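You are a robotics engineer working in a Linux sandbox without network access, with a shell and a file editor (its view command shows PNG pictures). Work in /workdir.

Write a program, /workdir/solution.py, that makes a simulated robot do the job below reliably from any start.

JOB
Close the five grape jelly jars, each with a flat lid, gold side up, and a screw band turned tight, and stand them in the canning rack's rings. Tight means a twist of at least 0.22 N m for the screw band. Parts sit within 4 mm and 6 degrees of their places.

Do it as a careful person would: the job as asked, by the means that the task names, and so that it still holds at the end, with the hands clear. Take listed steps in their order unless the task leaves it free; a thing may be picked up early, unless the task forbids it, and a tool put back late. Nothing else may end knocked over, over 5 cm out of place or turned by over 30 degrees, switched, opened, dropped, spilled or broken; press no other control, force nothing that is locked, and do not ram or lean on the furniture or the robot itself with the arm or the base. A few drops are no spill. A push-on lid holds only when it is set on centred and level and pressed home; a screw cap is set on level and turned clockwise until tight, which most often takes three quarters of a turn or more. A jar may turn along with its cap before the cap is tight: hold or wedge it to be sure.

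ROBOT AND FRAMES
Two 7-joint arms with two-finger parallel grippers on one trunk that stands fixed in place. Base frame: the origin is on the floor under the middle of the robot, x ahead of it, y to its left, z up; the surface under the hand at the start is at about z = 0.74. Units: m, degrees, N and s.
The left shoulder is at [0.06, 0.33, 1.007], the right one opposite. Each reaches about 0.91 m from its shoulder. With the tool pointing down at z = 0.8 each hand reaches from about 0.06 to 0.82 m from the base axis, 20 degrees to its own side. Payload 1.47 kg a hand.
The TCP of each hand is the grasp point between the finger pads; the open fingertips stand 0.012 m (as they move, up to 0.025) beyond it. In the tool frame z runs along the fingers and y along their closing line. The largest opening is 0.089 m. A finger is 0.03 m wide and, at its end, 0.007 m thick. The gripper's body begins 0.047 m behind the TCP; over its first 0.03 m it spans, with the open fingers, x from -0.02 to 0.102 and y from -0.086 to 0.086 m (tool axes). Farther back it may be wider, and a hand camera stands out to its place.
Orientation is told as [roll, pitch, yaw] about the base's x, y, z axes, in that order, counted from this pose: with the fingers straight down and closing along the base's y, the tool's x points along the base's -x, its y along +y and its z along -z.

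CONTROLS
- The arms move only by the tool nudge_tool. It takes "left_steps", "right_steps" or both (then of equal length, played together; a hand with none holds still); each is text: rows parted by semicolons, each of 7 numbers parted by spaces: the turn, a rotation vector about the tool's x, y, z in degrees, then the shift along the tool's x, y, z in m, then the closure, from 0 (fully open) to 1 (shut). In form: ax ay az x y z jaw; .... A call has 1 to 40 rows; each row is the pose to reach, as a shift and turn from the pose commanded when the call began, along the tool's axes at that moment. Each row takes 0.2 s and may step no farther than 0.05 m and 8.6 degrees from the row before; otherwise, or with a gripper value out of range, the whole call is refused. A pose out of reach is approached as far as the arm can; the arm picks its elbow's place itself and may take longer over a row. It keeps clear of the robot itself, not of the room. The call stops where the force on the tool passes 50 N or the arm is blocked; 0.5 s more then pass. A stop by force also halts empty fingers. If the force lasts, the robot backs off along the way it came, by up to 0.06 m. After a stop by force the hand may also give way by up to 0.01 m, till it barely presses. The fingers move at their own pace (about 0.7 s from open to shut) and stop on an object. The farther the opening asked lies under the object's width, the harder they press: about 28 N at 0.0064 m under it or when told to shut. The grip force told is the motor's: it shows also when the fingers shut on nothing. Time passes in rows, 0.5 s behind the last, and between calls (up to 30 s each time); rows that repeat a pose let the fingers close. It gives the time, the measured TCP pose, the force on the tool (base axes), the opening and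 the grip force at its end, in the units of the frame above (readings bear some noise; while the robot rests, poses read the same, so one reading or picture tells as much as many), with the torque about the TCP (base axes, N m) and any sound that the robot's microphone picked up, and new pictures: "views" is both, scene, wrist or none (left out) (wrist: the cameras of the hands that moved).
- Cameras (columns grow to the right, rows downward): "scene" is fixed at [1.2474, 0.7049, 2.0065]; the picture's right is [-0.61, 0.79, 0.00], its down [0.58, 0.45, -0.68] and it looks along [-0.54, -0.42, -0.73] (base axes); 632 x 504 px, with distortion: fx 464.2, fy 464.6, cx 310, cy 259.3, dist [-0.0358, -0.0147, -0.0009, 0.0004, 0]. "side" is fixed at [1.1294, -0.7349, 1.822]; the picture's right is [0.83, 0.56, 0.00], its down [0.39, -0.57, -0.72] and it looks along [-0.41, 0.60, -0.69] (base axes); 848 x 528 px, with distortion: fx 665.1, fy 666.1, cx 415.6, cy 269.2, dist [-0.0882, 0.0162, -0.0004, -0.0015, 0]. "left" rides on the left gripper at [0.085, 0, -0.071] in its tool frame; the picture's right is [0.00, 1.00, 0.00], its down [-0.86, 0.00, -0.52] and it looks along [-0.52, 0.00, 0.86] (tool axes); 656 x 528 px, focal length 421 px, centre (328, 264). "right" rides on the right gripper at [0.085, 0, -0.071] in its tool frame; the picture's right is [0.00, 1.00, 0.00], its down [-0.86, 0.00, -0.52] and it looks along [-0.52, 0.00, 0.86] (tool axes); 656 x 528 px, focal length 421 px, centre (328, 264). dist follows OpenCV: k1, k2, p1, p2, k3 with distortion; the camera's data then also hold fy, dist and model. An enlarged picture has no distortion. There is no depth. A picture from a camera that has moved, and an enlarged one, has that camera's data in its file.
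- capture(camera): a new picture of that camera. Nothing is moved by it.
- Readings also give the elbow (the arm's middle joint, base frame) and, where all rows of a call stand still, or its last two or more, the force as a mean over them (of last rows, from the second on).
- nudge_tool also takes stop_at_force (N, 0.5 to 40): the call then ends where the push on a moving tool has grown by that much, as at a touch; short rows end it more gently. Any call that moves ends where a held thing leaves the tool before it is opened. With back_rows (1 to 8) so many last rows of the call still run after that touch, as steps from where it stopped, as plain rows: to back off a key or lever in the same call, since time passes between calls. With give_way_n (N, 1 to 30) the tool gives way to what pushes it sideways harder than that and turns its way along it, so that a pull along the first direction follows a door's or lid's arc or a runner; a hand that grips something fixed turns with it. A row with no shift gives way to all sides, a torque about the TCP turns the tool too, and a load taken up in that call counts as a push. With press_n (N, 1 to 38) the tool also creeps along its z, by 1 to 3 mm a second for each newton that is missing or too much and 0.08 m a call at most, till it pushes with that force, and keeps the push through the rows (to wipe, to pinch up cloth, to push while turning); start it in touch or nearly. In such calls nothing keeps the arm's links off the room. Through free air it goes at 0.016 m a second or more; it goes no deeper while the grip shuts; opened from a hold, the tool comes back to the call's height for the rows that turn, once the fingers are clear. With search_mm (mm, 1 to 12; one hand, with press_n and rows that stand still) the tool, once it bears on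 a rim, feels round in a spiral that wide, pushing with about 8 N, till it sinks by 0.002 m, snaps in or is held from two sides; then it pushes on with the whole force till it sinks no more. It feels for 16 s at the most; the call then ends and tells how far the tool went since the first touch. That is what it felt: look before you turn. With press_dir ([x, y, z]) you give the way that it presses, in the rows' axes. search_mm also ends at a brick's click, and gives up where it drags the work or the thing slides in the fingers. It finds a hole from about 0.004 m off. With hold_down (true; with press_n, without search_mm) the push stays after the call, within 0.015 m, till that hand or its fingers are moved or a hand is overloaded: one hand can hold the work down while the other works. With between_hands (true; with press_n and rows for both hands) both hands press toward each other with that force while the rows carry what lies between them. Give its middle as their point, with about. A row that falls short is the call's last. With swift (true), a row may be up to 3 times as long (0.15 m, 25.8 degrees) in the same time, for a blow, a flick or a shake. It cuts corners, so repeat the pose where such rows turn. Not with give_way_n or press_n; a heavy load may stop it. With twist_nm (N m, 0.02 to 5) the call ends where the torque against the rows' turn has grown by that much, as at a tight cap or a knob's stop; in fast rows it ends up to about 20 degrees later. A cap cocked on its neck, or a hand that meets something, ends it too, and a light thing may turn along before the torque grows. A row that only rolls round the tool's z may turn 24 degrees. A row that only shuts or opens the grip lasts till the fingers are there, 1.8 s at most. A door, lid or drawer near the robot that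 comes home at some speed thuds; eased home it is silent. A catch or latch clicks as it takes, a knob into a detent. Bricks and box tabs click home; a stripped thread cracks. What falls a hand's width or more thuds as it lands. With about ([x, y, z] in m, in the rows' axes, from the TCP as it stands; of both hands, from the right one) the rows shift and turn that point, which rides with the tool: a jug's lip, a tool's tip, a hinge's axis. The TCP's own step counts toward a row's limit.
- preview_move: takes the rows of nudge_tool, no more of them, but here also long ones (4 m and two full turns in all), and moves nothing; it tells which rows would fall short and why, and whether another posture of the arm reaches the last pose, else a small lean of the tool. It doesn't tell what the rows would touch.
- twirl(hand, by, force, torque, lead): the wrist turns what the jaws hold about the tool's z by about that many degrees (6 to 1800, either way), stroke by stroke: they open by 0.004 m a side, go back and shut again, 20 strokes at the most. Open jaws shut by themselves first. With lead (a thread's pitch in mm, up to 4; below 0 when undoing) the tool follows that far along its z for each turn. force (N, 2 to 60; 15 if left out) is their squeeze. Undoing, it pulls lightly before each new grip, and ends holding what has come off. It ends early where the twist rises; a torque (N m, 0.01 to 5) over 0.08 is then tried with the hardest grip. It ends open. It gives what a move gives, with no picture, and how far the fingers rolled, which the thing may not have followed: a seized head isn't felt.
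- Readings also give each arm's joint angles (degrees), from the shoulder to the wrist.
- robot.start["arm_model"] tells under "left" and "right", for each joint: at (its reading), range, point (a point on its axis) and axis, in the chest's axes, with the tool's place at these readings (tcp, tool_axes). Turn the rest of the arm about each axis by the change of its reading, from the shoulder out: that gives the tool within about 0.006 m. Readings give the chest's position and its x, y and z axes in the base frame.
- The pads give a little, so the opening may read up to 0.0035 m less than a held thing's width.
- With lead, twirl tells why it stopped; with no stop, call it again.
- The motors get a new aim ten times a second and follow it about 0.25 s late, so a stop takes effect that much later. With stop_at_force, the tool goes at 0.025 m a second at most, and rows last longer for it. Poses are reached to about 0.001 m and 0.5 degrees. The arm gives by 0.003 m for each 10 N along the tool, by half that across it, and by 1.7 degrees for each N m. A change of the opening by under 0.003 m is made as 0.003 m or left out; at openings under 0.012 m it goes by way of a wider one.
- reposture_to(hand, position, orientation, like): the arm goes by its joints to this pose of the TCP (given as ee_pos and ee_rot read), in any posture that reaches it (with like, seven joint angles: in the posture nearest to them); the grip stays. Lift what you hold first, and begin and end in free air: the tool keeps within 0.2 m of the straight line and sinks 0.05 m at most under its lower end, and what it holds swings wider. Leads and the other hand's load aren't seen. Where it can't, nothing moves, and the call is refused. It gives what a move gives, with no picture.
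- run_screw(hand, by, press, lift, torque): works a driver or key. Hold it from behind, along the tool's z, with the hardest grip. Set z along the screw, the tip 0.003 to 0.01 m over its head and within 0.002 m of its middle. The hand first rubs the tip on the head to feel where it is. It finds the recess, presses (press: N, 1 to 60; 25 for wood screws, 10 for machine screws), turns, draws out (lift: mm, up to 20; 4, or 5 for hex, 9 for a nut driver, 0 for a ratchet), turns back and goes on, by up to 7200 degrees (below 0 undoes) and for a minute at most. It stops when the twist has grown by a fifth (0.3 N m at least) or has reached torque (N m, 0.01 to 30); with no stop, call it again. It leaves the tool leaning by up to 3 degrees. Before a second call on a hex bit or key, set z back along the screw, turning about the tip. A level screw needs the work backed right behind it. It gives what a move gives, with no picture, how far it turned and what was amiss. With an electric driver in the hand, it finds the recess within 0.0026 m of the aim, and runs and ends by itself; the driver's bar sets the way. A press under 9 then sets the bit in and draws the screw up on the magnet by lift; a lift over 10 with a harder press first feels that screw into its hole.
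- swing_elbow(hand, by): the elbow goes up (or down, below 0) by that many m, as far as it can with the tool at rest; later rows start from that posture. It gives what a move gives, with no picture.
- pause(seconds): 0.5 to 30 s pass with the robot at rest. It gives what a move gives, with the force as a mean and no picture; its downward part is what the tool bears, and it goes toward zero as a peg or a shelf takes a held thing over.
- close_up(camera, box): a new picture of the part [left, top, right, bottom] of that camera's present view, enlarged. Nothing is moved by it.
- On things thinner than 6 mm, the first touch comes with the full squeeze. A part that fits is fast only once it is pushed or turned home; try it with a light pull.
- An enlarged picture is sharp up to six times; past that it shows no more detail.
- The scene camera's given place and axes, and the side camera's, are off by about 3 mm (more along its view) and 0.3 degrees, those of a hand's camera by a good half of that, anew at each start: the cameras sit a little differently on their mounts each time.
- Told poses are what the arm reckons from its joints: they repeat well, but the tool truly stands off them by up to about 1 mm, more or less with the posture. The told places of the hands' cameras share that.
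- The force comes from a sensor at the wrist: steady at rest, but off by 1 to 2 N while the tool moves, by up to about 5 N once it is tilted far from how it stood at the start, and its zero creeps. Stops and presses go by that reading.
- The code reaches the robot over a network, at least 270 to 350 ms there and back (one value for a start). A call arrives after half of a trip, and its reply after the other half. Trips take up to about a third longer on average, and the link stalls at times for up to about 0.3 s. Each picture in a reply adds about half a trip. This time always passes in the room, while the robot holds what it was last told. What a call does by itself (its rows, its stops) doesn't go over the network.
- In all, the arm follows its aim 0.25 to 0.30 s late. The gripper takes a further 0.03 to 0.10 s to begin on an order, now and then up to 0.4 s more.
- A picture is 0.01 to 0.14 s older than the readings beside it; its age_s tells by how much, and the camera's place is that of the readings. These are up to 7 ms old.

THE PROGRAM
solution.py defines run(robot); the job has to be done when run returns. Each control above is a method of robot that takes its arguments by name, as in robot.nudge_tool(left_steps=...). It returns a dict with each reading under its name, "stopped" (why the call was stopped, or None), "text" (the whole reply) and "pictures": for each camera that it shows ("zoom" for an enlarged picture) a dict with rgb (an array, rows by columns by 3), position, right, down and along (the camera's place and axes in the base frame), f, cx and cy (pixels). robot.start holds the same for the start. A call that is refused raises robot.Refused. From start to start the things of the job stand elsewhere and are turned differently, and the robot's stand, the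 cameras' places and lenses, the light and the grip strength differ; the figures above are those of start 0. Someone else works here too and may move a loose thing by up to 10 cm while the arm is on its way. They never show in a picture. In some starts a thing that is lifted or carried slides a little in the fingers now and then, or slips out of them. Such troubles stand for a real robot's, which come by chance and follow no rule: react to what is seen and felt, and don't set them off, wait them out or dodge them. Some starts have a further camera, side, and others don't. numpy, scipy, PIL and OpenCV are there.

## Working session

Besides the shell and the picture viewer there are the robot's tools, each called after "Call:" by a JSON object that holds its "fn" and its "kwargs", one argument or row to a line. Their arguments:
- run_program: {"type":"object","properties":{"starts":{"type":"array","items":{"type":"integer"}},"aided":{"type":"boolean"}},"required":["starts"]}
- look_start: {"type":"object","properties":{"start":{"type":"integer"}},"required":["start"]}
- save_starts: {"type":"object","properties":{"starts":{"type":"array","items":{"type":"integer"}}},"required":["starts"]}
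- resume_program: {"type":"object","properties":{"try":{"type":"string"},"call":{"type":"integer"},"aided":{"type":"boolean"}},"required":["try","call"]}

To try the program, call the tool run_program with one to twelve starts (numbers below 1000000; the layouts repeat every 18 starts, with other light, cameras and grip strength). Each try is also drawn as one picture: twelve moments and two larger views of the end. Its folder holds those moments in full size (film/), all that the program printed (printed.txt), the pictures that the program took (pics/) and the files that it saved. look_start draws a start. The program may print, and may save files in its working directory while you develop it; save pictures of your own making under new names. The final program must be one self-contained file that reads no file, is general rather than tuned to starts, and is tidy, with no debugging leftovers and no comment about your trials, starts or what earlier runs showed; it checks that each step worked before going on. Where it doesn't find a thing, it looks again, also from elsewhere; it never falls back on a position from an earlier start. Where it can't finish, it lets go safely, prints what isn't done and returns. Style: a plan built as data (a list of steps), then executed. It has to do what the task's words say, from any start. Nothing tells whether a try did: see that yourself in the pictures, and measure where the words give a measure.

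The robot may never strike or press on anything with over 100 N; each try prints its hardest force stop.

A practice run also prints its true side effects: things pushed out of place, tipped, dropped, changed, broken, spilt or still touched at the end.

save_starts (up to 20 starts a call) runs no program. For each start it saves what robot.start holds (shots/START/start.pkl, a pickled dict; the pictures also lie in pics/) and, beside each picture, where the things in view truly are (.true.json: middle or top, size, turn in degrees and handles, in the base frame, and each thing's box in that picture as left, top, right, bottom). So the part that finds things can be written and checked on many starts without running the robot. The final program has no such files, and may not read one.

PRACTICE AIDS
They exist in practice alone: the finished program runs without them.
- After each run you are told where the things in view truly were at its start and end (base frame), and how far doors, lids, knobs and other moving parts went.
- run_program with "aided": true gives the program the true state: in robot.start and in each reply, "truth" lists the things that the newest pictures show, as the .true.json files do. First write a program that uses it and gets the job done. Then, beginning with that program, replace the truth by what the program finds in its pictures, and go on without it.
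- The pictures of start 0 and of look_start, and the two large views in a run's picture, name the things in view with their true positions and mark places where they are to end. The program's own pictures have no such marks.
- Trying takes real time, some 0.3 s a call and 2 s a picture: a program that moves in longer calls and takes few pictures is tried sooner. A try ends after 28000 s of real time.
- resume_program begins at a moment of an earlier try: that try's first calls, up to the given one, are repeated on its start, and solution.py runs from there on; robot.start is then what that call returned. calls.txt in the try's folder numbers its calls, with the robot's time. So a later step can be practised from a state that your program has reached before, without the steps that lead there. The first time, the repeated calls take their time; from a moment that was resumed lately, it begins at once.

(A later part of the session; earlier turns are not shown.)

```bash
cd /workdir && sed -n 1,420p src/e_job.py
```

```text
# ------------------------------------------------------------------------------- the workbench

JAR_COUNT = 5
LID_SEAT = 0.002
BAND_SEAT = 0.0105
TIGHT_SEAT = 0.004
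NO_JAR, JAR_OPEN, LID_ON, LID_CENTRED, BAND_ON, BAND_TIGHT, RACKED = range(7)

Kind = namedtuple('Kind', 'name shape spot used_at viewpoints')
PART_VIEWPOINTS = ((0.54, -0.14), (0.56, 0.0), (0.5, -0.28), (0.66, -0.12), (0.46, 0.1))
JAR_VIEWPOINTS = ((0.58, 0.43), (0.52, 0.3), (0.68, 0.52), (0.48, 0.55), (0.5, 0.1))
JARS = Kind('jar', JAR, spot_jars, JAR_OPEN, JAR_VIEWPOINTS)
LIDS = Kind('lid', LID, spot_lids, LID_ON, PART_VIEWPOINTS)
BANDS = Kind('band', BAND, spot_bands, BAND_ON, PART_VIEWPOINTS)


class Bench:
    """What is known about the table, and the ways to look at things on it and to handle them."""

    def __init__(self, robot):
        self.left, self.right = Hand(robot, 'left'), Hand(robot, 'right')
        self.loose = {JARS: [], LIDS: [], BANDS: []}
        self.homes = {}
        self.failed_grasps = []
        self.rack = None
        self.filled = []
        self.place = None
        self.jar = None
        self.stage = NO_JAR

    def jar_tops(self):
        """The tops of the jars in the rack and of the jar at work."""
        tops = [self.rack.ring(index) + CLOSED_JAR.height * UP for index in self.filled]
        return tops + ([self.jar.top + BAND_SEAT * UP] if self.jar else [])

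    def posts(self, without=None):
        """All that is known to stand on the table, as rows of x, y, top and radius."""
        posts = [(*top, 0.034) for top in self.jar_tops()]
        for kind, parts in self.loose.items():
            posts += [(*(part.top + 0.003 * UP), kind.shape.radius + 0.001) for part in parts]
        if without is not None:
            posts = [post for post in posts if apart(post, without) > 0.025]
        if self.rack:
            posts += [(*(self.rack.centre + 0.033 * UP), Rack.RADIUS + 0.001)]
            posts += [(*point, 0.009) for point in self.rack.handles()]
        return np.array(posts).reshape(-1, 4)

    def balls(self, hand):
        """What blocks this hand's view: its fingers, its load and the jars."""
        tops = self.jar_tops() + [jar.top for jar in self.loose[JARS]]
        jars = [(*(top - depth * UP), 0.036) for top in tops for depth in (0.015, 0.045, 0.075)]
        return np.r_[hand.balls(), np.reshape(jars, (-1, 4))]

    # Finding and measuring

    def survey(self, hand, *kinds):
        """Looks down from one place after another until all loose parts of these kinds show."""
        found = {kind: [] for kind in kinds}
        in_the_way = np.reshape([(*top, 0.02) for top in self.jar_tops()], (-1, 4))
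        for x, y in kinds[0].viewpoints:
            view = hand.look_down(x, y, 1.17)
            for kind, parts in found.items():
                for part in kind.spot(view):
                    beyond = part.top + 0.03 * unit(part.top - view.origin)
                    if (in_sight(view, beyond[None], in_the_way)[0]
                            and all(apart(part.top, other.top) > 0.04 for other in parts)):
                        parts.append(part)
            if all(len(parts) + len(self.filled) + (self.stage >= kind.used_at) >= JAR_COUNT
                   for kind, parts in found.items()):
                break
        self.loose.update(found)

    def find_rack(self, hand):
        """Looks down on the rack from close by, and from higher up where it isn't seen there."""
        viewpoints = [(0.56, 0.14, 1.17), (0.6, 0.04, 1.12), (0.62, 0.24, 1.12)]
        if self.rack:
            viewpoints.insert(0, (*(self.rack.centre[:2] - [0.06, 0]), 0.99))
        for viewpoint in viewpoints:
            view = hand.look_down(*viewpoint)
            rack = fit_rack(view, self.rack, self.balls(hand)) if self.rack else None
            if rack is None or rack.score < RACK_SURE:
                rack = spot_rack(view, self.balls(hand))
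            if rack.score > RACK_FOUND:
                self.rack = rack.numbered_like(self.rack) if self.rack else rack
                return
        raise Trouble('the rack is not to be seen')

    def choose_work_place(self):
        """A bare spot in front of the rack where both hands have room."""
        for offset in ((-0.17, 0.0), (-0.2, 0.05), (-0.14, -0.05)):
            view = self.left.look_down(*(self.rack.centre[:2] + offset), 1.08)
            points, room = bare_table(view, self.rack)
            points, room = points[::4, ::4].reshape(-1, 3), room[::4, ::4].ravel()
            posts = self.posts()
            needed = np.where(posts[:, 2] > 0.82, 0.09, 0.05) + posts[:, 3]
            spare = (apart(points[:, None], posts) - needed).min(axis=1)
            fitting = ((room > 0.042) & (spare > -0.012) & (points[:, 0] < self.rack.centre[0])
                       & (apart(points, self.right.shoulder) < 0.69))
            merit = (np.minimum(room, 0.06) + np.minimum(spare, 0.01)
                     - 0.1 * np.abs(points[:, 0] - 0.46) - 0.05 * np.abs(points[:, 1] - 0.12))
            if fitting.any():
                return points[fitting][merit[fitting].argmax()]
        raise Trouble('there is no free place to work at')

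    def see_on_jar(self, hand, shape, seat, lean=17.0):
        """The place of a part that should lie this far over the work jar's rim, or None."""
        return hand.measure(shape, Fit(self.jar.top + seat * UP), lean)

    def note_jar(self, point):
        self.jar = Fit(at_height(point, self.jar.top[2]))

    # Taking and setting down

    def spurned(self, part):
        """The headings with which taking this part has failed."""
        return [heading for top, heading in self.failed_grasps if apart(top, part.top) < 0.025]

    def pick(self, hand, kind, near):
        """Takes the nearest loose part of a kind, stubborn ones last; tells the grasp."""
        parts = self.loose[kind]
        if not parts:
            raise Trouble(f'no {kind.name} is to be seen')
        guess = min(parts, key=lambda part: (len(self.spurned(part)) // 2, apart(part.top, near)))
        self.homes[kind.shape] = guess
        grasp = self.fetch(hand, kind.shape, guess)
        parts[:] = [other for other in parts if other is not guess]
        return grasp

    def fetch(self, hand, shape, guess, tilts=GRASP_TILTS, best_turn=0.0):
        """Looks closely at a part, grips it and lifts it a little; tells the grasp."""
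        posts, spurned = self.posts(without=guess.top), self.spurned(guess)
        grasp = plan_grasp(hand, shape, guess, posts, tilts, spurned, best_turn)
        try:
            hand.opening = OPEN
            hand.travel(Pose(guess.top + 0.06 * UP, grasp.pose.axes))
            part = hand.measure(shape, guess)
            if part is None:
                raise Trouble('a part is not where it was seen')
            if lean_of(part) < 3:
                part = part._replace(axis=UP)
            grasp = plan_grasp(hand, shape, part, posts, tilts, spurned, best_turn)
            hand.take(shape, part, grasp.pose)
        except Trouble:
            self.failed_grasps.append((guess.top, grasp.heading))
            raise
        return grasp

    def set_down(self, hand, part, heading):
        """Sets the load down so, with the hand in reach, clear of things and near a heading."""
        outline, posts = hand.outline(), self.posts(without=part.top)
        options = []
        for turn in range(-90, 91, 10):
            pose = hand.placing(part.top, hand.bearing(part.top) + turn, part.axis)
            if hand.reaches(pose):
                gap = clearance(pose.position + outline[:48] @ pose.axes.T, posts)
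                swerve = abs(hand.bearing(part.top) + turn - heading) + abs(turn)
                options.append((0.003 * swerve - 100 * min(gap, 0.02), pose))
        if not options:
            raise Trouble(f'the {hand.name} hand cannot reach the place')
        hand.deposit(min(options, key=lambda option: option[0])[1], posts)

    def line_up(self, hand, under, seat):
        """Measures the load and the work jar's top from one pose; the pose that stacks them."""
        heading = hand.bearing(self.jar.top) + 45
        guess = Fit(self.jar.top + seat * UP)
        axes = hand.placing(guess.top, heading).axes
        hand.carry(Pose(guess.top - axes @ PAST_THE_LOAD, axes), self.posts())
        hand.measure_load()
        below = fit_part(hand.zoom(guess.top, 0.09), under, guess, lean=0)
        if below.score < under.least_score:
            raise Trouble('the jar is not to be seen as it was left')
        self.note_jar(below.top)
        return hand.placing(at_height(below.top, guess.top[2] + hand.load.shape.height), heading)


# --------------------------------------------------------------------------------------- job

THREAD_LEAD = 0.006
TIGHT_TWIST = 0.45
LEAST_TWIST = 0.3
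FLUSH_WIDTH = 0.0608
HOLD_HEADING = 12.0
STROKE = 104.0
OVER_RINGS = Rack.RING_HEIGHT + 0.008


class Job(Bench):
    """The steps of the job. Each ends with a check, and raises Trouble where that fails."""

    def get_ready(self):
        """Turns both hands so that their cameras look at the table from its far side."""
        for hand in (self.left, self.right):
            hand.fly(Pose(np.array([0.45, 0.4 * hand.side, 1.08]), tool_axes(0.0, 10)))

    def find_parts(self):
        self.survey(self.right, LIDS, BANDS)
        self.right.park()
        if not self.loose[BANDS]:
            raise Trouble('no band is to be seen')

    def find_jars_and_rack(self):
        self.survey(self.left, JARS)
        self.find_rack(self.left)
        self.left.park()

    def calibrate(self, hand):
        """Measures how a hand's camera sits, by looking at one band from several sides."""
        if not self.loose[BANDS]:
            self.find_parts()
        shoulders = np.array([self.left.shoulder, self.right.shoulder])
        band = min(self.loose[BANDS], key=lambda part: apart(part.top, shoulders).max())
        sightings = []
        for turn, tilt, distance in ((-90, 10, 0.11), (-90, -10, 0.13), (0, 0, 0.1), (0, 25, 0.1),
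                                     (90, -10, 0.13), (90, 10, 0.11)):
            axes = tool_axes(hand.bearing(band.top) + turn, tilt)
            hand.travel(Pose(band.top - distance * axes[:, 2], axes))
            view = hand.zoom(band.top, 0.1)
            fit = fit_part(view, BAND, band)
            if fit.score > BAND.least_score:
                sightings.append((view, fit))
                band = fit
        hand.park()
        if len(sightings) < 5:
            raise Trouble('the band did not show from all sides')
        mount, misfit = solve_mount(sightings)
        if misfit > 0.0015:
            raise Trouble('the views of the band do not agree')
        hand.mount = mount

    def bring_jar(self):
        """Stands the next open jar at the work place."""
        hand = self.left
        self.survey(hand, JARS)
        if self.place is None or all(apart(jar.top, self.place) > 0.1 for jar in self.loose[JARS]):
            self.place = self.choose_work_place()
        grasp = self.pick(hand, JARS, self.place)
        rim = Fit(self.place + JAR.height * UP)
        self.set_down(hand, rim, grasp.heading)
        jar = hand.measure(JAR, rim)
        if jar is None or abs(jar.top[2] - rim.top[2]) > 0.006:
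            raise Trouble('the jar does not stand at the work place')
        self.jar = Fit(at_height(jar.top, rim.top[2]))
        self.find_rack(hand)
        hand.park()

    def lay_lid(self):
        """Lays a lid on the work jar."""
        hand = self.right
        self.survey(hand, LIDS, BANDS)
        self.pick(hand, LIDS, self.jar.top)
        pose = self.line_up(hand, JAR, 0.0)
        hand.move(shifted(pose, 0.018 * UP), step=0.015)
        hand.settle(shifted(pose, 0.011 * UP))
        if hand.lower(pose, past=0.009, force=2.5) is None:
            raise Trouble('the jar is not under the lid')
        hand.let_go()
        hand.rise(0.06)
        lid = self.see_on_jar(hand, LID, LID_SEAT)
        if lid is None or apart(lid.top, self.jar.top) > 0.008:
            raise Trouble('the lid does not lie on the jar')

    def centre_lid(self):
        """Brings the lid flush with the neck, by closing the fingers on both from two sides."""
        hand = self.right
        flush = [self.pinch_neck(hand, turn) < FLUSH_WIDTH for turn in (-45, 45)]
        hand.rise(0.05)
        lid = self.see_on_jar(hand, LID, LID_SEAT)
        if lid is None:
            raise Trouble('the lid does not lie on the jar')
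        if not all(flush) or apart(lid.top, self.jar.top) > 0.004:
            self.lift_lid(hand, lid, 45 if flush[1] else -45)
            raise Trouble('the lid had caught on the rim')
        self.note_jar(lid.top)

    def pinch_neck(self, hand, turn):
        """Closes the fingers on lid and neck and opens them again; tells the width they had."""
        axes = tool_axes(hand.bearing(self.jar.top) + turn)
        pose = Pose(self.jar.top + (TIP - 0.006) * UP, axes)
        hand.opening = 0.082
        hand.travel(shifted(pose, 0.02 * UP))
        if hand.feel_toward(pose, force=6):
            raise Trouble('the fingers came down on the jar')
        width = hand.close_on(LID, spare=0.008)
        hand.let_go()
        return width

    def lift_lid(self, hand, lid, turn):
        """Takes a lid that lies askew off the work jar, with the fingertips just over the rim."""
        axes = tool_axes(hand.bearing(self.jar.top) + turn)
        for height in (0.0, 0.001, 0.002):
            pose = Pose(at_height(lid.top, self.jar.top[2] + TIP + height), axes)
            hand.take(LID, lid, pose)
            if hand.weight < JAR_WEIGHT / 2:
                hand.rise(0.04)
                hand.measure_load()
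                return
            hand.lower(pose, past=0.005)
            hand.let_go()

    def set_band(self):
        """Sets a band level on the work jar's neck."""
        hand = self.right
        if not self.loose[BANDS]:
            self.survey(hand, LIDS, BANDS)
        self.pick(hand, BANDS, self.jar.top)
        for _ in range(4):
            pose = self.line_up(hand, LID, LID_SEAT)
            hand.move(shifted(pose, 0.015 * UP), step=0.015)
            hand.settle(shifted(pose, 0.004 * UP))
            if hand.lower(pose, past=0.017, force=4) is None:
                hand.measure_load()
            height = hand.held().top[2] - self.jar.top[2] - BAND_SEAT
            if height < -0.006:
                raise Trouble('the jar is not under the band')
            if height < 0.004:
                break
            hand.ease_up()
        else:
            raise Trouble('the band does not go over the lid')
        hand.let_go()
        hand.rise(0.06)
        band = self.see_on_jar(hand, CLOSED_JAR, BAND_SEAT)
        if band is None or not self.seated(band):
            raise Trouble('the band does not sit on the neck')
        self.note_jar(band.top)

    def seated(self, band):
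        return band.top[2] - self.jar.top[2] < BAND_SEAT + 0.004 and lean_of(band) < 4

    def tighten_band(self):
        """Screws the band tight with the left hand while the right hand holds the jar."""
        hand = self.left
        self.hold_jar()
        hand.opening = 2 * BAND.radius + 0.011
        hand.travel(Pose(self.jar.top + 0.07 * UP, tool_axes(HOLD_HEADING)))
        band = self.see_on_jar(hand, CLOSED_JAR, 0.008)
        if band is None:
            raise Trouble('the band is not to be seen on the jar')
        twist = self.screw_down(hand, band)
        hand.rise(0.06)
        tight = self.see_on_jar(hand, CLOSED_JAR, TIGHT_SEAT)
        hand.park()
        self.release_jar()
        if twist < LEAST_TWIST:
            raise Trouble('the band did not come tight')
        if tight is None or tight.top[2] > self.jar.top[2] + TIGHT_SEAT + 0.004:
            raise Trouble('the band is tight but not down on the jar')

    def hold_jar(self):
        """Takes hold of the work jar from the side, low enough to leave the band free."""
        hand = self.right
        axes = tool_axes(HOLD_HEADING, 83)
        pose = Pose(self.jar.top - 0.041 * UP - 0.008 * axes[:, 2], axes)
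        before = shifted(pose, -0.08 * axes[:, 2])
        hand.opening = OPEN
        hand.fly(Pose(np.array([0.45, -0.1, 1.0]), tool_axes(20.0)))
        hand.reposture(shifted(before, [0, -0.08, 0.17]), SIDE_POSTURE)
        hand.move(before, step=0.03)
        guess = Fit(self.jar.top + BAND_SEAT * UP)
        band = fit_part(hand.zoom(guess.top, 0.1), CLOSED_JAR, guess, lean=7)
        if band.score < 0.42 or apart(band.top, guess.top) > 0.006:
            raise Trouble('the jar is not to be seen as it was left')
        if hand.feel_toward(pose, force=8):
            raise Trouble('the fingers met something on their way round the jar')
        hand.close_on(JAR)

    def screw_down(self, hand, band):
        """Turns the band stroke by stroke until it is tight; tells the twist that was reached."""
        start = Pose(band.top + 0.003 * UP, tool_axes(HOLD_HEADING + STROKE / 2))
        hand.move(shifted(start, 0.03 * UP), step=0.02)
        if hand.feel_toward(start, force=6):
            raise Trouble('the fingers came down on the band')
        turned = twist = 0.0
        while twist < 0.2 and turned < 900:
            hand.move(shifted(start, -min(turned / 360, 1.2) * THREAD_LEAD * UP))
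            rest = hand.reading('torque')[2]
            hand.close_on(BAND)
            stopped = hand.roll(STROKE, 6.5, THREAD_LEAD, twist_nm=0.25)
            stroke = turn_between(start, hand.pose)
            turned += max(stroke, 30)
            twist = hand.reading('torque')[2] - rest
            for _ in range(8 if stopped or twist > 0.15 else 0):
                if twist >= TIGHT_TWIST:
                    break
                hand.roll(1.9, 1.0, 0.0)
                twist = max(twist, hand.reading('torque')[2] - rest)
            hand.let_go()
            if twist < 0.2:
                hand.roll(-stroke, 22.0, 0.0)
        return twist

    def release_jar(self):
        """Lets go of the work jar and takes the holding hand back up."""
        hand = self.right
        hand.grip(OPEN)
        if hand.pose.position[2] < 0.9:
            back = shifted(hand.pose, -0.08 * hand.pose.axes[:, 2])
            hand.move(back, step=0.02)
            hand.move(shifted(back, [0, -0.08, 0.17]))
        hand.reposture(Pose(np.array([0.43, -0.3, 1.02]), tool_axes(10.0)), TOP_POSTURE)

    def rack_jar(self):
        """Carries the closed jar low from ring to ring, and stands it in the farthest free one."""
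        hand = self.left
        self.find_rack(hand)
        way = self.way_round_rack()
        index, tops = way[-1], [self.rack.ring(k) + CLOSED_JAR.height * UP for k in way]
        posts = self.posts(without=self.jar.top)
        aim = plan_grasp(hand, CLOSED_JAR, Fit(tops[-1]), posts)
        jar = self.jar._replace(top=self.jar.top + TIGHT_SEAT * self.jar.axis)
        abreast = (heading_of(tops[0] - jar.top) - hand.bearing(jar.top) + 20) % 180 - 110
        self.fetch(hand, CLOSED_JAR, jar, [aim.tilt], abreast)
        for top in tops:
            hand.carry_fenced(top + OVER_RINGS * UP, posts)
        hand.carry(hand.placing(tops[-1] + OVER_RINGS * UP, aim.heading), posts)
        for offset in ((0, 0, 0), *(0.0025 * toward(np.arange(0, 360, 90.0)))):
            rack = fit_rack(hand.look(), self.rack, self.balls(hand))
            if rack.score < RACK_FOUND:
```

```bash
cd /workdir && sed -n 420,700p src/e_job.py
```

```text
            if rack.score < RACK_FOUND:
                raise Trouble('the rack is not where it was seen')
            self.rack = rack
            hand.measure_load()
            top = self.rack.ring(index) + CLOSED_JAR.height * UP
            pose = hand.placing(top + offset, aim.heading)
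            hand.settle(shifted(pose, (Rack.RING_HEIGHT + 0.004) * UP))
            height = hand.lower(pose, past=0.008)
            if height is not None and height < 0.008:
                break
            hand.move(shifted(pose, OVER_RINGS * UP), step=0.005)
        else:
            raise Trouble('the jar does not go down into its ring')
        hand.let_go()
        hand.rise(0.06)
        jar = hand.measure(CLOSED_JAR, Fit(top))
        if jar is None or self.ring_of(jar) != index:
            raise Trouble('the jar does not stand in its ring')
        self.filled.append(index)
        self.jar = None

    def way_round_rack(self):
        """A row of free rings, from the one that is easiest to get at to the farthest."""
        def effort(index):
            ring = self.rack.ring(index)
            return apart(ring, self.place) + 0.03 * (apart(ring, self.rack.handles()).min() < 0.06)

        free = {index for index in range(JAR_COUNT) if index not in self.filled}
        first = min(free, key=effort)
        ways = [[(first + sense * step) % JAR_COUNT for step in range(count)]
                for count in (1, 2, 3) for sense in (1, -1)]
        return max(filter(free.issuperset, ways), key=lambda way: (len(way), effort(way[-1])))

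    def ring_of(self, jar):
        """The ring in which a closed jar stands, or None."""
        for index in range(JAR_COUNT):
            miss = jar.top - self.rack.ring(index) - CLOSED_JAR.height * UP
            if np.linalg.norm(miss) < 0.007 and lean_of(jar) < 3:
                return index
        return None

    def check_rack(self):
        """Looks at each ring once more; a jar that doesn't stand in it is due again."""
        self.find_rack(self.left)
        for index in sorted(self.filled):
            rim = self.rack.ring(index) + JAR.height * UP
            shape, part = self.recognise(self.left, rim)
            if shape is not CLOSED_JAR or self.ring_of(part) != index:
                self.filled.remove(index)
                self.jar, self.stage = Fit(rim), BAND_TIGHT
                raise Trouble('a jar does not show in its ring')

    def clear_hands(self):
        """Puts back what a hand still holds, and takes both hands up and aside."""
        for hand in (self.left, self.right):
            if hand.load:
                self.put_back(hand)
            hand.let_go()
            if hand.sideways:
                self.release_jar()
            hand.park()

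    # After a setback

    def put_back(self, hand):
        """Takes a load, which may hang lower now, back to where it lay or else straight down."""
        shape, top, axis = hand.load
        hand.load = Load(shape, top - (top - TIP * UP) @ axis * axis, axis)
        home = self.homes.get(shape, Fit(self.place + shape.height * UP))
        for _ in range(2):
            if hand.load and shape is not FALLEN_JAR:
                with suppress(Trouble):
                    hand.ease_up()
                    self.set_down(hand, home, hand.bearing(home.top))
        if hand.load:
            hand.feel_toward(Pose(at_height(hand.pose.position, TABLE_Z), hand.pose.axes), force=3)

    def recover(self):
        """Frees the hands, and finds out anew where things are and how far the work jar is."""
        self.clear_hands()
        self.loose[LIDS], self.loose[BANDS] = [], []
        if self.rack:
            self.find_rack(self.left)
        shape, part = self.find_work_jar(self.left) if self.jar else (None, None)
        self.left.park()
        in_place = part is not None and apart(part.top, self.place) < 0.015
        if shape is FALLEN_JAR:
            self.stand_up(self.left, part)
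        elif shape is CLOSED_JAR and self.stage == BAND_TIGHT:
            self.jar = Fit(part.top - TIGHT_SEAT * part.axis, part.axis)
            if self.ring_of(part) is not None:
                self.filled.append(self.ring_of(part))
                self.jar, self.stage = None, NO_JAR
        elif shape is CLOSED_JAR:
            self.note_jar(part.top)
            self.stage = BAND_ON
            if not (in_place and self.seated(part)):
                self.lift_band(part)
                raise Trouble('the band had to come off again')
        elif shape is LIDDED_JAR:
            self.stage = LID_ON
            if not in_place:
                self.note_jar(part.top)
                self.fetch(self.left, LIDDED_JAR, part)
                self.note_jar(self.place)
                raise Trouble('the jar has to go back to the work place')
            self.note_jar((part.top + self.jar.top) / 2)
        elif in_place and lean_of(part) < 3:
            self.note_jar(part.top)
            self.stage = JAR_OPEN
        else:
            self.jar, self.stage = None, NO_JAR

    def find_work_jar(self, hand):
        """What the top of the work jar looks like now, and its place; an open one may be missed."""
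        last, patches = self.jar.top, []
        for offset in ((-0.05, 0.0), (0.08, 0.03), (-0.02, -0.12), (-0.02, 0.14)):
            view = hand.look_down(*(self.place[:2] + offset), 1.17)
            others = np.array([ball for ball in self.balls(hand) if apart(ball, last) > 0.001])
            tops = [jar.top for jar in spot_jars(view) if apart(jar.top, last) < 0.03]
            tops += [jar.top for jar in spot_covered_jars(view)
                     if all(apart(jar.top, self.rack.ring(index)) > 0.02 for index in self.filled)]
            if all(apart(top, last) > 0.03 for top in tops):
                tops.append(last)
            for top in sorted(tops, key=lambda top: apart(top, last)):
                shape, part = self.recognise(hand, at_height(top, last[2]))
                if shape in (LIDDED_JAR, CLOSED_JAR) or (shape and apart(top, last) < 0.03):
                    return shape, part
            for patch in spot_fallen_jars(view, others) if self.stage == BAND_TIGHT else ():
                part = self.see_fallen_jar(hand, view.origin, patch)
                if part is not None:
                    return FALLEN_JAR, part
                patches.append(patch)
        if patches:
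            middle, direction, _ = max(patches, key=lambda patch: patch.size)
            return FALLEN_JAR, Fit(middle + 0.045 * direction, direction)
        if self.stage == BAND_TIGHT:
            raise Trouble('the closed jar is not to be seen')
        return None, None

    def recognise(self, hand, rim):
        """The shape and the place of the top of a jar with its rim about there, if there is one."""
        heading = hand.bearing(rim)
        poses = [Pose(rim + 0.075 * UP, tool_axes(heading, tilt)) for tilt in (10, 30, 50)]
        poses = [pose for pose in poses if hand.reaches(pose)]
        if not poses:
            return None, None
        hand.opening = OPEN
        hand.travel(poses[0])
        view = hand.zoom(rim, 0.11)
        band = fit_part(view, CLOSED_JAR, Fit(rim + BAND_SEAT * UP), lean=30)
        if band.score > CLOSED_JAR.least_score:
            return CLOSED_JAR, band
        fits = [(shape, fit_part(view, shape, Fit(rim), lean=30)) for shape in (LIDDED_JAR, JAR)]
        shape, fit = max(fits, key=lambda pair: pair[1].score - pair[0].least_score)
        return (shape, fit) if fit.score > shape.least_score + 0.05 else (None, None)

    def see_fallen_jar(self, hand, eye, patch):
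        """Looks for the band at both ends of a jar that lay or leaned there, seen from the eye."""
        middle, direction, _ = patch
        rising = (eye - middle) / (eye - middle)[2]
        for end in (direction, -direction):
            eyes = [middle + reach * end + 0.24 * UP for reach in (0.21, 0.15, 0.09)]
            view = hand.look_from(eyes, middle + 0.05 * end + 0.015 * UP)
            if view is None:
                continue
            guesses = [Fit(middle + height * rising + 0.052 * axis, axis)
                       for height in (0.004, 0.024) for axis in (end, unit(end + 0.5 * UP))]
            fits = [fit_part(view, FALLEN_JAR, guess, lean=20) for guess in guesses]
            part = fit_part(view, FALLEN_JAR, max(fits, key=lambda fit: fit.score))
            if part.score > FALLEN_JAR.least_score and lean_of(part) < 100:
                return part
        return None

    def stand_up(self, hand, jar):
        """Stands a fallen jar at the work place, or lays it there if its band is hard to get at."""
        self.jar = Fit(self.place + JAR.height * UP)
        posts = self.posts(without=self.place)
        grasp = plan_grasp(hand, FALLEN_JAR, jar, posts, (-50, 50, -70, 70, -90, 90, -110, 110))
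        hand.take(FALLEN_JAR, jar, grasp.pose)
        if jar.score < FALLEN_JAR.least_score or abs(grasp.tilt) > 50:
            across = toward(-90.0)
            top = self.place + FALLEN_JAR.radius * UP + FALLEN_JAR.height / 2 * across
            hand.deposit(hand.placing(top, -90.0 * np.sign(grasp.tilt), across), posts)
            raise Trouble('the fallen jar had to be laid at the work place first')
        self.set_down(hand, Fit(self.place + FALLEN_JAR.height * UP), grasp.heading)

    def lift_band(self, band):
        """Takes the band off the work jar; where its thread has caught, the jar comes along."""
        hand = self.right
        self.fetch(hand, BAND, band)
        if hand.weight > JAR_WEIGHT / 2:
            hand.load = hand.load._replace(shape=CLOSED_JAR)
            self.note_jar(self.place)


# -------------------------------------------------------------------------------------- plan

TRIES = 8

Step = namedtuple('Step', 'title action jar stage', defaults=(None, None))


def make_plan(job):
    """The steps in their order; those on a jar name the stage that they bring it to."""
    plan = [Step('get ready', job.get_ready),
            Step('find the lids and bands', job.find_parts),
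            Step('find the jars and the rack', job.find_jars_and_rack),
            Step('calibrate the right camera', lambda: job.calibrate(job.right)),
            Step('calibrate the left camera', lambda: job.calibrate(job.left))]
    for jar in range(1, JAR_COUNT + 1):
        plan += [Step(f'bring jar {jar} to the work place', job.bring_jar, jar, JAR_OPEN),
                 Step(f'lay a lid on jar {jar}', job.lay_lid, jar, LID_ON),
                 Step(f'centre the lid of jar {jar}', job.centre_lid, jar, LID_CENTRED),
                 Step(f'set a band on jar {jar}', job.set_band, jar, BAND_ON),
                 Step(f'tighten the band of jar {jar}', job.tighten_band, jar, BAND_TIGHT),
                 Step(f'stand jar {jar} in the rack', job.rack_jar, jar, RACKED)]
    return plan + [Step('check the rack', job.check_rack),
                   Step('take the hands clear', job.clear_hands)]


def run(robot):
    job = Job(robot)
    plan = make_plan(job)
    finished, setbacks, upset = set(), Counter(), False

    def still_to_do():
        reached = (len(job.filled) + 1, job.stage)
        return [step for step in plan
                if ((step.jar, step.stage) > reached if step.jar else step.title not in finished)]

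    while (steps := still_to_do()) and setbacks[steps[0].title] < TRIES:
        step = steps[0]
        try:
            if upset:
                job.recover()
                upset = False
                continue
            step.action()
            finished.add(step.title)
            job.stage = (step.stage or NO_JAR) % RACKED
        except (Trouble, robot.Refused) as trouble:
            print(f'Setback at "{step.title}": {trouble}')
            setbacks[step.title] += 1
            upset = True
    if steps:
        try:
            job.clear_hands()
        except (Trouble, robot.Refused) as trouble:
            print(f'The hands could not be taken clear: {trouble}')
        print('Not done:', '; '.join(step.title for step in steps))
    else:
        print('All five jars are closed tight and stand in the rack.')
```

```bash
cd /workdir && cat src/b_vision.py src/c_find.py
```

```text
# ---------------------------------------------------------------------------------- geometry

def unit(vector):
    return vector / np.linalg.norm(vector, axis=-1, keepdims=True)


def toward(heading):
    """Level unit vector for a heading in degrees."""
    angle = np.radians(heading)
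    return np.stack([np.cos(angle), np.sin(angle), np.zeros_like(angle)], axis=-1)


def heading_of(vector):
    return np.degrees(np.arctan2(vector[1], vector[0]))


def angle_between(a, b):
    return np.degrees(np.arccos(np.clip(unit(a) @ unit(b), -1, 1)))


def apart(a, b):
    """Distance between points as seen from above."""
    return np.linalg.norm(np.asarray(a)[..., :2] - np.asarray(b)[..., :2], axis=-1)


def at_height(point, z):
    return np.array([point[0], point[1], z])


def swing(start, end):
    """The shortest rotation that turns one direction into another."""
    axis = np.cross(start, end)
    angle = np.radians(angle_between(start, end))
    return Rotation.from_rotvec(axis / (np.linalg.norm(axis) + 1e-12) * angle).as_matrix()


def tool_axes(heading, tilt=0.0):
    """Tool pointing down, its camera on the side of the heading, its tips leaning that way."""
    lean = Rotation.from_euler('ZY', [heading, -tilt], degrees=True)
    return lean.as_matrix() @ np.diag([1.0, -1.0, -1.0])


# ------------------------------------------------------------------------------------ vision

def tones(rgb):
    """Colours on a scale that makes edges in shade as strong as edges in light."""
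    return np.sqrt(rgb + 10)


def purple(rgb):
    red, green, blue = np.moveaxis(rgb, -1, 0)
    return (np.minimum(red, 1.5 * blue) - green) / (red + green + blue + 30)


def gold(rgb):
    red, green, blue = np.moveaxis(rgb, -1, 0)
    return (green - blue) / (red + green + blue + 30)


def jelly_tones(rgb):
    return 3 * purple(rgb)[..., None]


def lid_tones(rgb):
    return np.dstack([0.1 * tones(rgb), 4 * gold(rgb)])


def edge_field(image, faint):
    """Thin edges as complex numbers: strength from 0 to 1, and twice the normal's angle."""
    image = ndimage.gaussian_filter(image, (1.2, 1.2, 0))
    dy, dx = np.gradient(image, axis=(0, 1))
    tensor = ((dx + 1j * dy) ** 2).sum(axis=2)
    slope = np.sqrt(np.abs(tensor))
    normal = np.sqrt(tensor) / (slope + 1e-9)
    y, x = np.indices(slope.shape, np.float32)
    crest = np.ones(slope.shape, bool)
    for side in (normal, -normal):
        crest &= slope >= cv2.remap(slope, x + side.real, y + side.imag, cv2.INTER_LINEAR)
    return crest * normal ** 2 * slope ** 2 / (slope ** 2 + faint ** 2)


def spread(edges, sigma):
    """Widens thin edges, keeping their height; two channels for the two parts of each number."""
    parts = np.dstack([edges.real, edges.imag]).astype(np.float32)
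    return cv2.GaussianBlur(parts, (0, 0), sigma) * np.float32(sigma * np.sqrt(2 * np.pi))


class View:
    """A picture from a hand's camera, with that camera's mounting error taken out."""

    def __init__(self, picture, mount):
        self.rgb = picture['rgb'].astype(np.float32)
        told = np.array([picture['right'], picture['down'], picture['along']])
        self.told_axes = Rotation.from_matrix(told).as_matrix()
        self.origin = np.array(picture['position']) + mount[:3] @ self.told_axes
        self.axes = Rotation.from_rotvec(mount[3:]).as_matrix() @ self.told_axes
        self.focal = picture['f']
        self.middle = np.array([picture['cx'], picture['cy']]) - 0.5

    def project(self, points):
        local = (points - self.origin) @ self.axes.T
        return self.middle + self.focal * local[..., :2] / np.maximum(local[..., 2:], 0.01)

    def shows(self, points):
        pixels = self.project(points)
        return np.all((pixels >= 0) & (pixels <= np.array(self.rgb.shape[1::-1]) - 1), axis=-1)

    def sample(self, image, points, border=cv2.BORDER_CONSTANT):
        pixels = self.project(points).astype(np.float32)
        return cv2.remap(image, pixels, None, cv2.INTER_LINEAR, borderMode=border)

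    def pixels_per_metre(self, point):
        return self.focal / ((point - self.origin) @ self.axes[2])


@dataclass(frozen=True)
class Shape:
    """A round part as circles (radius, height over its top, where each can be seen)."""
    circles: tuple
    radius: float
    height: float
    least_score: float
    doubt: float = 0.0
    channels: object = tones

    def outline(self, eye):
        """Points and tangents of the edges that show from the eye, all in the part's frame."""
        spokes = toward(np.arange(0, 360, 6.0))
        points, tangents = [], []
        for radius, height, seen in self.circles:
            ring = radius * spokes + height * UP
            sight = eye - ring
            if seen == 'top':
                keep = np.ones(len(ring), bool)
            elif seen == 'wall':
                keep = (sight * spokes).sum(axis=1) > 0
            else:
                window_radius, window_height = seen
                crossing = ring + sight * (window_height - height) / sight[:, 2:]
                keep = apart(crossing, UP) < window_radius
            points.append(ring[keep])
            tangents.append(np.cross(UP, spokes[keep]))
        return np.concatenate(points), np.concatenate(tangents)


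FLANGE = (0.0253, 0.0)
JELLY = (0.0255, -0.0065)
MOUTH = (0.0258, 0.0)
BAND_EDGES = ((*FLANGE, 'top'), (0.0303, 0.0, 'top'), (0.0315, -0.0011, 'top'))
BAND_WALL = ((0.0317, -0.0127, 'wall'), (0.0324, -0.0146, 'wall'))
JAR = Shape(((*JELLY, MOUTH), (*MOUTH, JELLY)), 0.032, 0.096, 0.45, 0.0, jelly_tones)
LID = Shape(((0.0298, -0.002, 'top'),), 0.030, 0.004, 0.5, 0.12, lid_tones)
LIDDED_JAR = Shape(LID.circles, 0.032, 0.098, 0.5, 0.12, lid_tones)
BAND = Shape(BAND_EDGES + BAND_WALL + ((0.0309, -0.017, FLANGE),), 0.033, 0.0175, 0.58)
CLOSED_JAR = Shape(BAND_EDGES + BAND_WALL, 0.033, 0.1, 0.58)
FALLEN_JAR = Shape(CLOSED_JAR.circles, 0.032, 0.1, 0.45)

Fit = namedtuple('Fit', 'top axis score', defaults=(UP, 0.0))


def lean_of(part):
    return angle_between(part.axis, UP)


class Evidence:
    """Tells how well outlines lie on the edges of a view, coarsely and finely."""

    def __init__(self, view, channels, near, widths):
        self.view = view
        edges = edge_field(channels(view.rgb), faint=0.09)
        scale = view.pixels_per_metre(near)
        self.maps = [spread(edges, max(width * scale, 0.9)) for width in widths]

    def directions(self, points, tangents):
        along = self.view.project(points + 1e-4 * tangents) - self.view.project(points)
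        normal = -(unit(along) @ [1, 1j]) ** 2
        return np.stack([normal.real, normal.imag], axis=-1)

    def rate(self, level, outlines, directions):
        match = (self.view.sample(self.maps[level], outlines) * directions).sum(axis=-1)
        return np.tanh(1.5 * match).mean(axis=-1)


def evolve(rate, crowd, rng, gather):
    """Differential evolution, which roams widely or gathers round the best; best ones first."""
    ratings = rate(crowd)
    for _ in range(22 if gather else 120):
        a, b = rng.integers(len(crowd), size=(2, len(crowd)))
        leaders = rng.choice(np.argsort(-ratings)[:len(crowd) // 5], len(crowd))
        stride = rng.uniform(0.1, 0.9, (len(crowd), 1)) ** 2
        trials = crowd + stride * (crowd[a] - crowd[b] + gather * (crowd[leaders] - crowd))
        tried = rate(trials)
        crowd = np.where((tried > ratings)[:, None], trials, crowd)
        ratings = np.maximum(tried, ratings)
    order = np.argsort(-ratings)
    return crowd[order], ratings[order]


def search(evidence, shape, guess, play, lean, rng):
    """A round part's top and axis, this near a guess (m across and along it; degrees)."""
    frame = swing(UP, guess.axis)
    limits = np.array([play[0], play[0], play[1], np.radians(lean), np.radians(lean)])

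    def poses(crowd):
        turn = Rotation.from_rotvec(np.c_[crowd[:, 3:], np.zeros(len(crowd))])
        return guess.top + crowd[:, :3] @ frame.T, frame @ turn.as_matrix()

    crowd = rng.uniform(-1, 1, (3000, 5)) * limits
    best = np.zeros((1, 5))
    for level, size in enumerate((200, 120, 60)):
        (centre,), (turn,) = poses(best)
        points, tangents = shape.outline((evidence.view.origin - centre) @ turn)
        directions = evidence.directions(centre + points @ turn.T, tangents @ turn.T)

        def rate(crowd):
            centres, turns = poses(crowd)
            outlines = centres[:, None] + points @ turns.transpose(0, 2, 1)
            excess = np.maximum(np.abs(crowd) / limits - 1, 0).sum(axis=1)
            leaning = np.linalg.norm(crowd[:, 3:], axis=1)
            return evidence.rate(level, outlines, directions) - excess - 0.08 * leaning

        if level:
            jitter = rng.normal(size=(1000, 5)) * np.minimum(limits, [5e-4, 5e-4, 1e-3, .03, .03])
            crowd = np.r_[crowd, rng.choice(crowd, 1000) + jitter / level]
        crowd, ratings = evolve(rate, crowd[np.argsort(-rate(crowd))[:size]], rng, level > 0)
        best = crowd[:1]
    (centre,), (turn,) = poses(best)
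    return Fit(centre, turn[:, 2], ratings[0])


def fit_part(view, shape, guess, lean=17.0):
    """A round part's place near a guess. Without a lean, its height and axis are taken as known."""
    rng = np.random.default_rng(0)
    evidence = Evidence(view, shape.channels, guess.top, (0.0007, 0.0004, 0.0002))

    expected = search(evidence, shape, guess, (0.012, 0.003), 1.0, rng)
    if not lean:
        return expected
    near = search(evidence, shape, guess, (0.005, 0.005), 7.0, rng)
    wide = search(evidence, shape, guess, (0.012, 0.018), lean, rng)
    free = max(near, wide, key=lambda fit: fit.score)
    return free if free.score > expected.score + shape.doubt else expected


class Plan:
    """A view redrawn as seen from straight above on a level plane, in cells of a millimetre."""
    CELL = 0.001

    def __init__(self, view, z, x_range=(0.3, 1.0), y_range=(-0.55, 0.8)):
        x, y = np.meshgrid(np.arange(*x_range, self.CELL), np.arange(*y_range, self.CELL))
        points = np.dstack([x, y, np.full_like(x, z)])
        shown = view.shows(points)
        box = np.ix_(shown.any(axis=1), shown.any(axis=0))
        self.points, self.shown = points[box], shown[box]
        self.rgb = view.sample(view.rgb, self.points, cv2.BORDER_REPLICATE)

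    def offsets(self, radius):
        reach = int(radius / self.CELL) + 3
        y, x = np.mgrid[-reach:reach + 1, -reach:reach + 1] * self.CELL
        return x + 1j * y

    def edges(self):
        return edge_field(tones(self.rgb), faint=0.12) * self.shown

    def ring_match(self, edges, radius, slack=0.001):
        """For each cell, the share of a circle round it that runs along edges."""
        offsets = self.offsets(radius + 2 * slack)
        ring = np.exp(-0.5 * ((np.abs(offsets) - radius) / slack) ** 2)
        kernel = ring * np.exp(-2j * np.angle(offsets)) * self.CELL / (2 * np.pi * radius)
        return fftconvolve(edges, kernel, mode='same').real

    def mean_within(self, values, inner, outer):
        distance = np.abs(self.offsets(outer))
        kernel = (distance >= inner) & (distance <= outer)
        return fftconvolve(values * self.shown, kernel / kernel.sum(), mode='same')

    def peaks(self, rating, least):
        """The places that are rated best in their surroundings, the very best first."""
        tops = (rating == ndimage.maximum_filter(rating, 71)) & (rating > least)
        fits = [Fit(point, UP, score) for point, score in zip(self.points[tops], rating[tops])]
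        return sorted(fits, key=lambda fit: -fit.score)


def spot_jars(view):
    """Open jars, by the purple disc of their jelly."""
    plan = Plan(view, MAT_Z + JAR.height + JELLY[1])
    jelly = (purple(plan.rgb) > 0.16).astype(float)
    rating = plan.mean_within(jelly, 0, 0.024) - 0.6 * plan.mean_within(jelly, 0.028, 0.034)
    return [fit._replace(top=fit.top - JELLY[1] * UP) for fit in plan.peaks(rating, 0.55)]


def golden_disc(plan):
    """For each cell, whether a lid-sized disc round it is gold."""
    tint = gold(plan.rgb)
    inside, rim, around = (plan.mean_within(tint, *span)
                           for span in ((0, 0.028), (0.026, 0.03), (0.032, 0.036)))
    return (inside > around + 0.04) | (rim > 0.1)


def flange(plan, edges):
    """For each cell, how well both edges of a band's flange run round it."""
    return np.minimum(plan.ring_match(edges, FLANGE[0]), plan.ring_match(edges, 0.0312))


def spot_lids(view):
    """Lids, by their round outline and their gold."""
    plan = Plan(view, LID_REST_Z)
    return plan.peaks(plan.ring_match(plan.edges(), LID.radius) * golden_disc(plan), 0.42)


def spot_bands(view):
    """Bands, by the two edges of their grey flange."""
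    plan = Plan(view, MAT_Z + BAND.height)
    over_jelly = plan.mean_within(purple(plan.rgb), 0, 0.02) > 0.05
    return plan.peaks(flange(plan, plan.edges()) * ~golden_disc(plan) * ~over_jelly, 0.42)


def spot_covered_jars(view):
    """Jars with a lid on, with or without a band."""
    plan = Plan(view, TABLE_Z + CLOSED_JAR.height + 0.003)
    edges = plan.edges()
    rating = np.maximum(flange(plan, edges), plan.ring_match(edges, LID.radius))
    tint = gold(plan.rgb)
    golden = plan.mean_within(tint, 0, 0.022) > plan.mean_within(tint, 0.034, 0.042) + 0.015
    return plan.peaks(rating * golden, 0.45)


def in_sight(view, points, balls):
    """Which points the view shows past the balls, given as rows of x, y, z and radius."""
    rays = points - view.origin
    centres = balls[:, :3] - view.origin
    depth = unit(rays) @ centres.T
    covered = (centres ** 2).sum(axis=1) - depth ** 2 < balls[:, 3] ** 2
    nearer = depth < np.linalg.norm(rays, axis=1, keepdims=True)
    return view.shows(points) & ~(covered & nearer).any(axis=1)


Patch = namedtuple('Patch', 'middle direction size')


def spot_fallen_jars(view, balls):
    """Jars on their sides, by long patches of purple: their middles, directions and sizes."""
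    plan = Plan(view, TABLE_Z + FALLEN_JAR.radius)
    jelly = (purple(plan.rgb) > 0.12) & plan.shown
    beyond = plan.points[jelly] + 0.04 * unit(plan.points[jelly] - view.origin)
    jelly[jelly] = in_sight(view, beyond, balls)
    jelly = ndimage.grey_closing(ndimage.binary_opening(jelly, iterations=2), 41)
    patches, count = ndimage.label(jelly)
    clouds = [plan.points[patches == label] for label in range(1, count + 1)]
    return [Patch(cloud.mean(axis=0), np.linalg.eigh(np.cov(cloud.T))[1][:, -1], len(cloud))
            for cloud in clouds if len(cloud) > 1800]


@dataclass(frozen=True)
class Rack:
    """The canning rack: the middle of its foot, and the heading of its first ring."""
    centre: np.ndarray
    heading: float
    score: float = 0.0

    RADIUS = 0.112
    RING_HEIGHT = 0.031
    FLOOR_HEIGHT = 0.004

    def ring(self, index):
        """Where the foot of a jar stands in a ring."""
        return self.centre + 0.075 * toward(self.heading + 72.0 * index) + self.FLOOR_HEIGHT * UP

    def numbered_like(self, earlier):
        """This rack, or the earlier one's turn where the two differ only by whole rings."""
        turn = (self.heading - earlier.heading + 36) % 72 - 36
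        return Rack(self.centre, earlier.heading + turn, self.score)

    def handles(self):
        bearings = self.heading + np.array([79.0, 90.0, 101.0, -79.0, -90.0, -101.0])
        return self.centre + 0.124 * toward(bearings) + 0.063 * UP

    def wires(self):
        """Points along the wires, and the wires' directions there."""
        circles = [(at_height(self.ring(k), self.centre[2] + self.RING_HEIGHT), 0.0354)
                   for k in range(5)]
        circles += [(self.centre + 0.002 * UP, radius) for radius in (0.04, self.RADIUS)]
        spokes = toward(self.heading + np.arange(0, 360, 5.0))
        points = [middle + radius * spokes for middle, radius in circles]
        tangents = [np.cross(UP, spokes)] * len(circles)
        first, across = toward(self.heading), toward(self.heading + 90.0)
        for offset, direction in [(0.02 * k * first, across) for k in range(-5, 6)] + [(0, first)]:
            steps = np.linspace(-1, 1, 14)[:, None] * np.sqrt(0.108 ** 2 - np.sum(offset ** 2))
            points.append(self.centre + offset + steps * direction + 0.003 * UP)
            tangents.append(np.tile(direction, (14, 1)))
        return np.concatenate(points), np.concatenate(tangents)


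def fit_rack(view, guess, balls, evidence=None):
    """The rack's place and turn, searched for near a guess."""
    rng = np.random.default_rng(0)
    evidence = evidence or Evidence(view, tones, guess.centre, (0.0025, 0.0013))
    points, tangents = guess.wires()
    seen = in_sight(view, points, balls)
    if seen.sum() < 60:
        return Rack(guess.centre, guess.heading)
    points, directions = points[seen], evidence.directions(points[seen], tangents[seen])
    limits = np.array([0.007, 0.007, 0.004, np.radians(4)])
    crowd = rng.uniform(-1, 1, (1500, 4)) * limits
    for level, size in enumerate((100, 50)):
        def rate(crowd):
            turns = Rotation.from_rotvec(crowd[:, 3:] * UP).as_matrix()
            wires = (points - guess.centre) @ turns.transpose(0, 2, 1) + guess.centre
            excess = np.maximum(np.abs(crowd) / limits - 1, 0).sum(axis=1)
            return evidence.rate(level, wires + crowd[:, None, :3], directions) - excess

        crowd = np.r_[crowd, rng.choice(crowd, 300) + rng.normal(size=(300, 4)) * limits / 8]
        crowd, ratings = evolve(rate, crowd[np.argsort(-rate(crowd))[:size]], rng, True)
    return Rack(guess.centre + crowd[0, :3], guess.heading + np.degrees(crowd[0, 3]), ratings[0])


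def spot_rack(view, balls):
    """The rack, wherever it stands in the view: first its round foot, then its turn."""
    plan = Plan(view, TABLE_Z + 0.002)
    feet = plan.peaks(plan.ring_match(plan.edges(), Rack.RADIUS, slack=0.0015), 0.1)
    best = Rack(np.zeros(3), 0.0)
    for foot in feet[:3]:
        centre = at_height(foot.top, TABLE_Z)
        evidence = Evidence(view, tones, centre, (0.0025, 0.0013))

        def rate(rack):
            points, tangents = rack.wires()
            return evidence.rate(0, points[None], evidence.directions(points, tangents))[0]

        rough = max((Rack(centre, heading) for heading in np.arange(0, 180, 2.0)), key=rate)
        for heading in rough.heading + np.arange(0, 360, 36.0):
            best = max(best, fit_rack(view, Rack(centre, heading), balls, evidence),
                       key=lambda rack: rack.score)
        if best.score > RACK_FOUND:
            break
    return best


def bare_table(view, rack):
    """Points on the table round the rack, and how far each is from any edge or thing."""
    plan = Plan(view, TABLE_Z)
    shades = tones(plan.rgb)
    slope = np.linalg.norm([ndimage.gaussian_gradient_magnitude(channel, 1.2)
                            for channel in np.moveaxis(shades, -1, 0)], axis=0)
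    distance = apart(plan.points, rack.centre)
    beside_rack = (distance > 0.118) & (distance < 0.135) & plan.shown
    wood = np.median(shades[beside_rack].mean(axis=-1))
    plain = (slope < 0.035 * wood) & (shades.mean(axis=-1) > 0.55 * wood) & plan.shown
    plain = ndimage.binary_erosion(plain, iterations=2)
    patches, _ = ndimage.label(plain)
    in_front = plain & beside_rack & (plan.points[..., 0] < rack.centre[0])
    table = plain & (patches == np.bincount(patches[in_front], minlength=1).argmax())
    return plan.points, (ndimage.distance_transform_edt(table) + 2) * Plan.CELL
```

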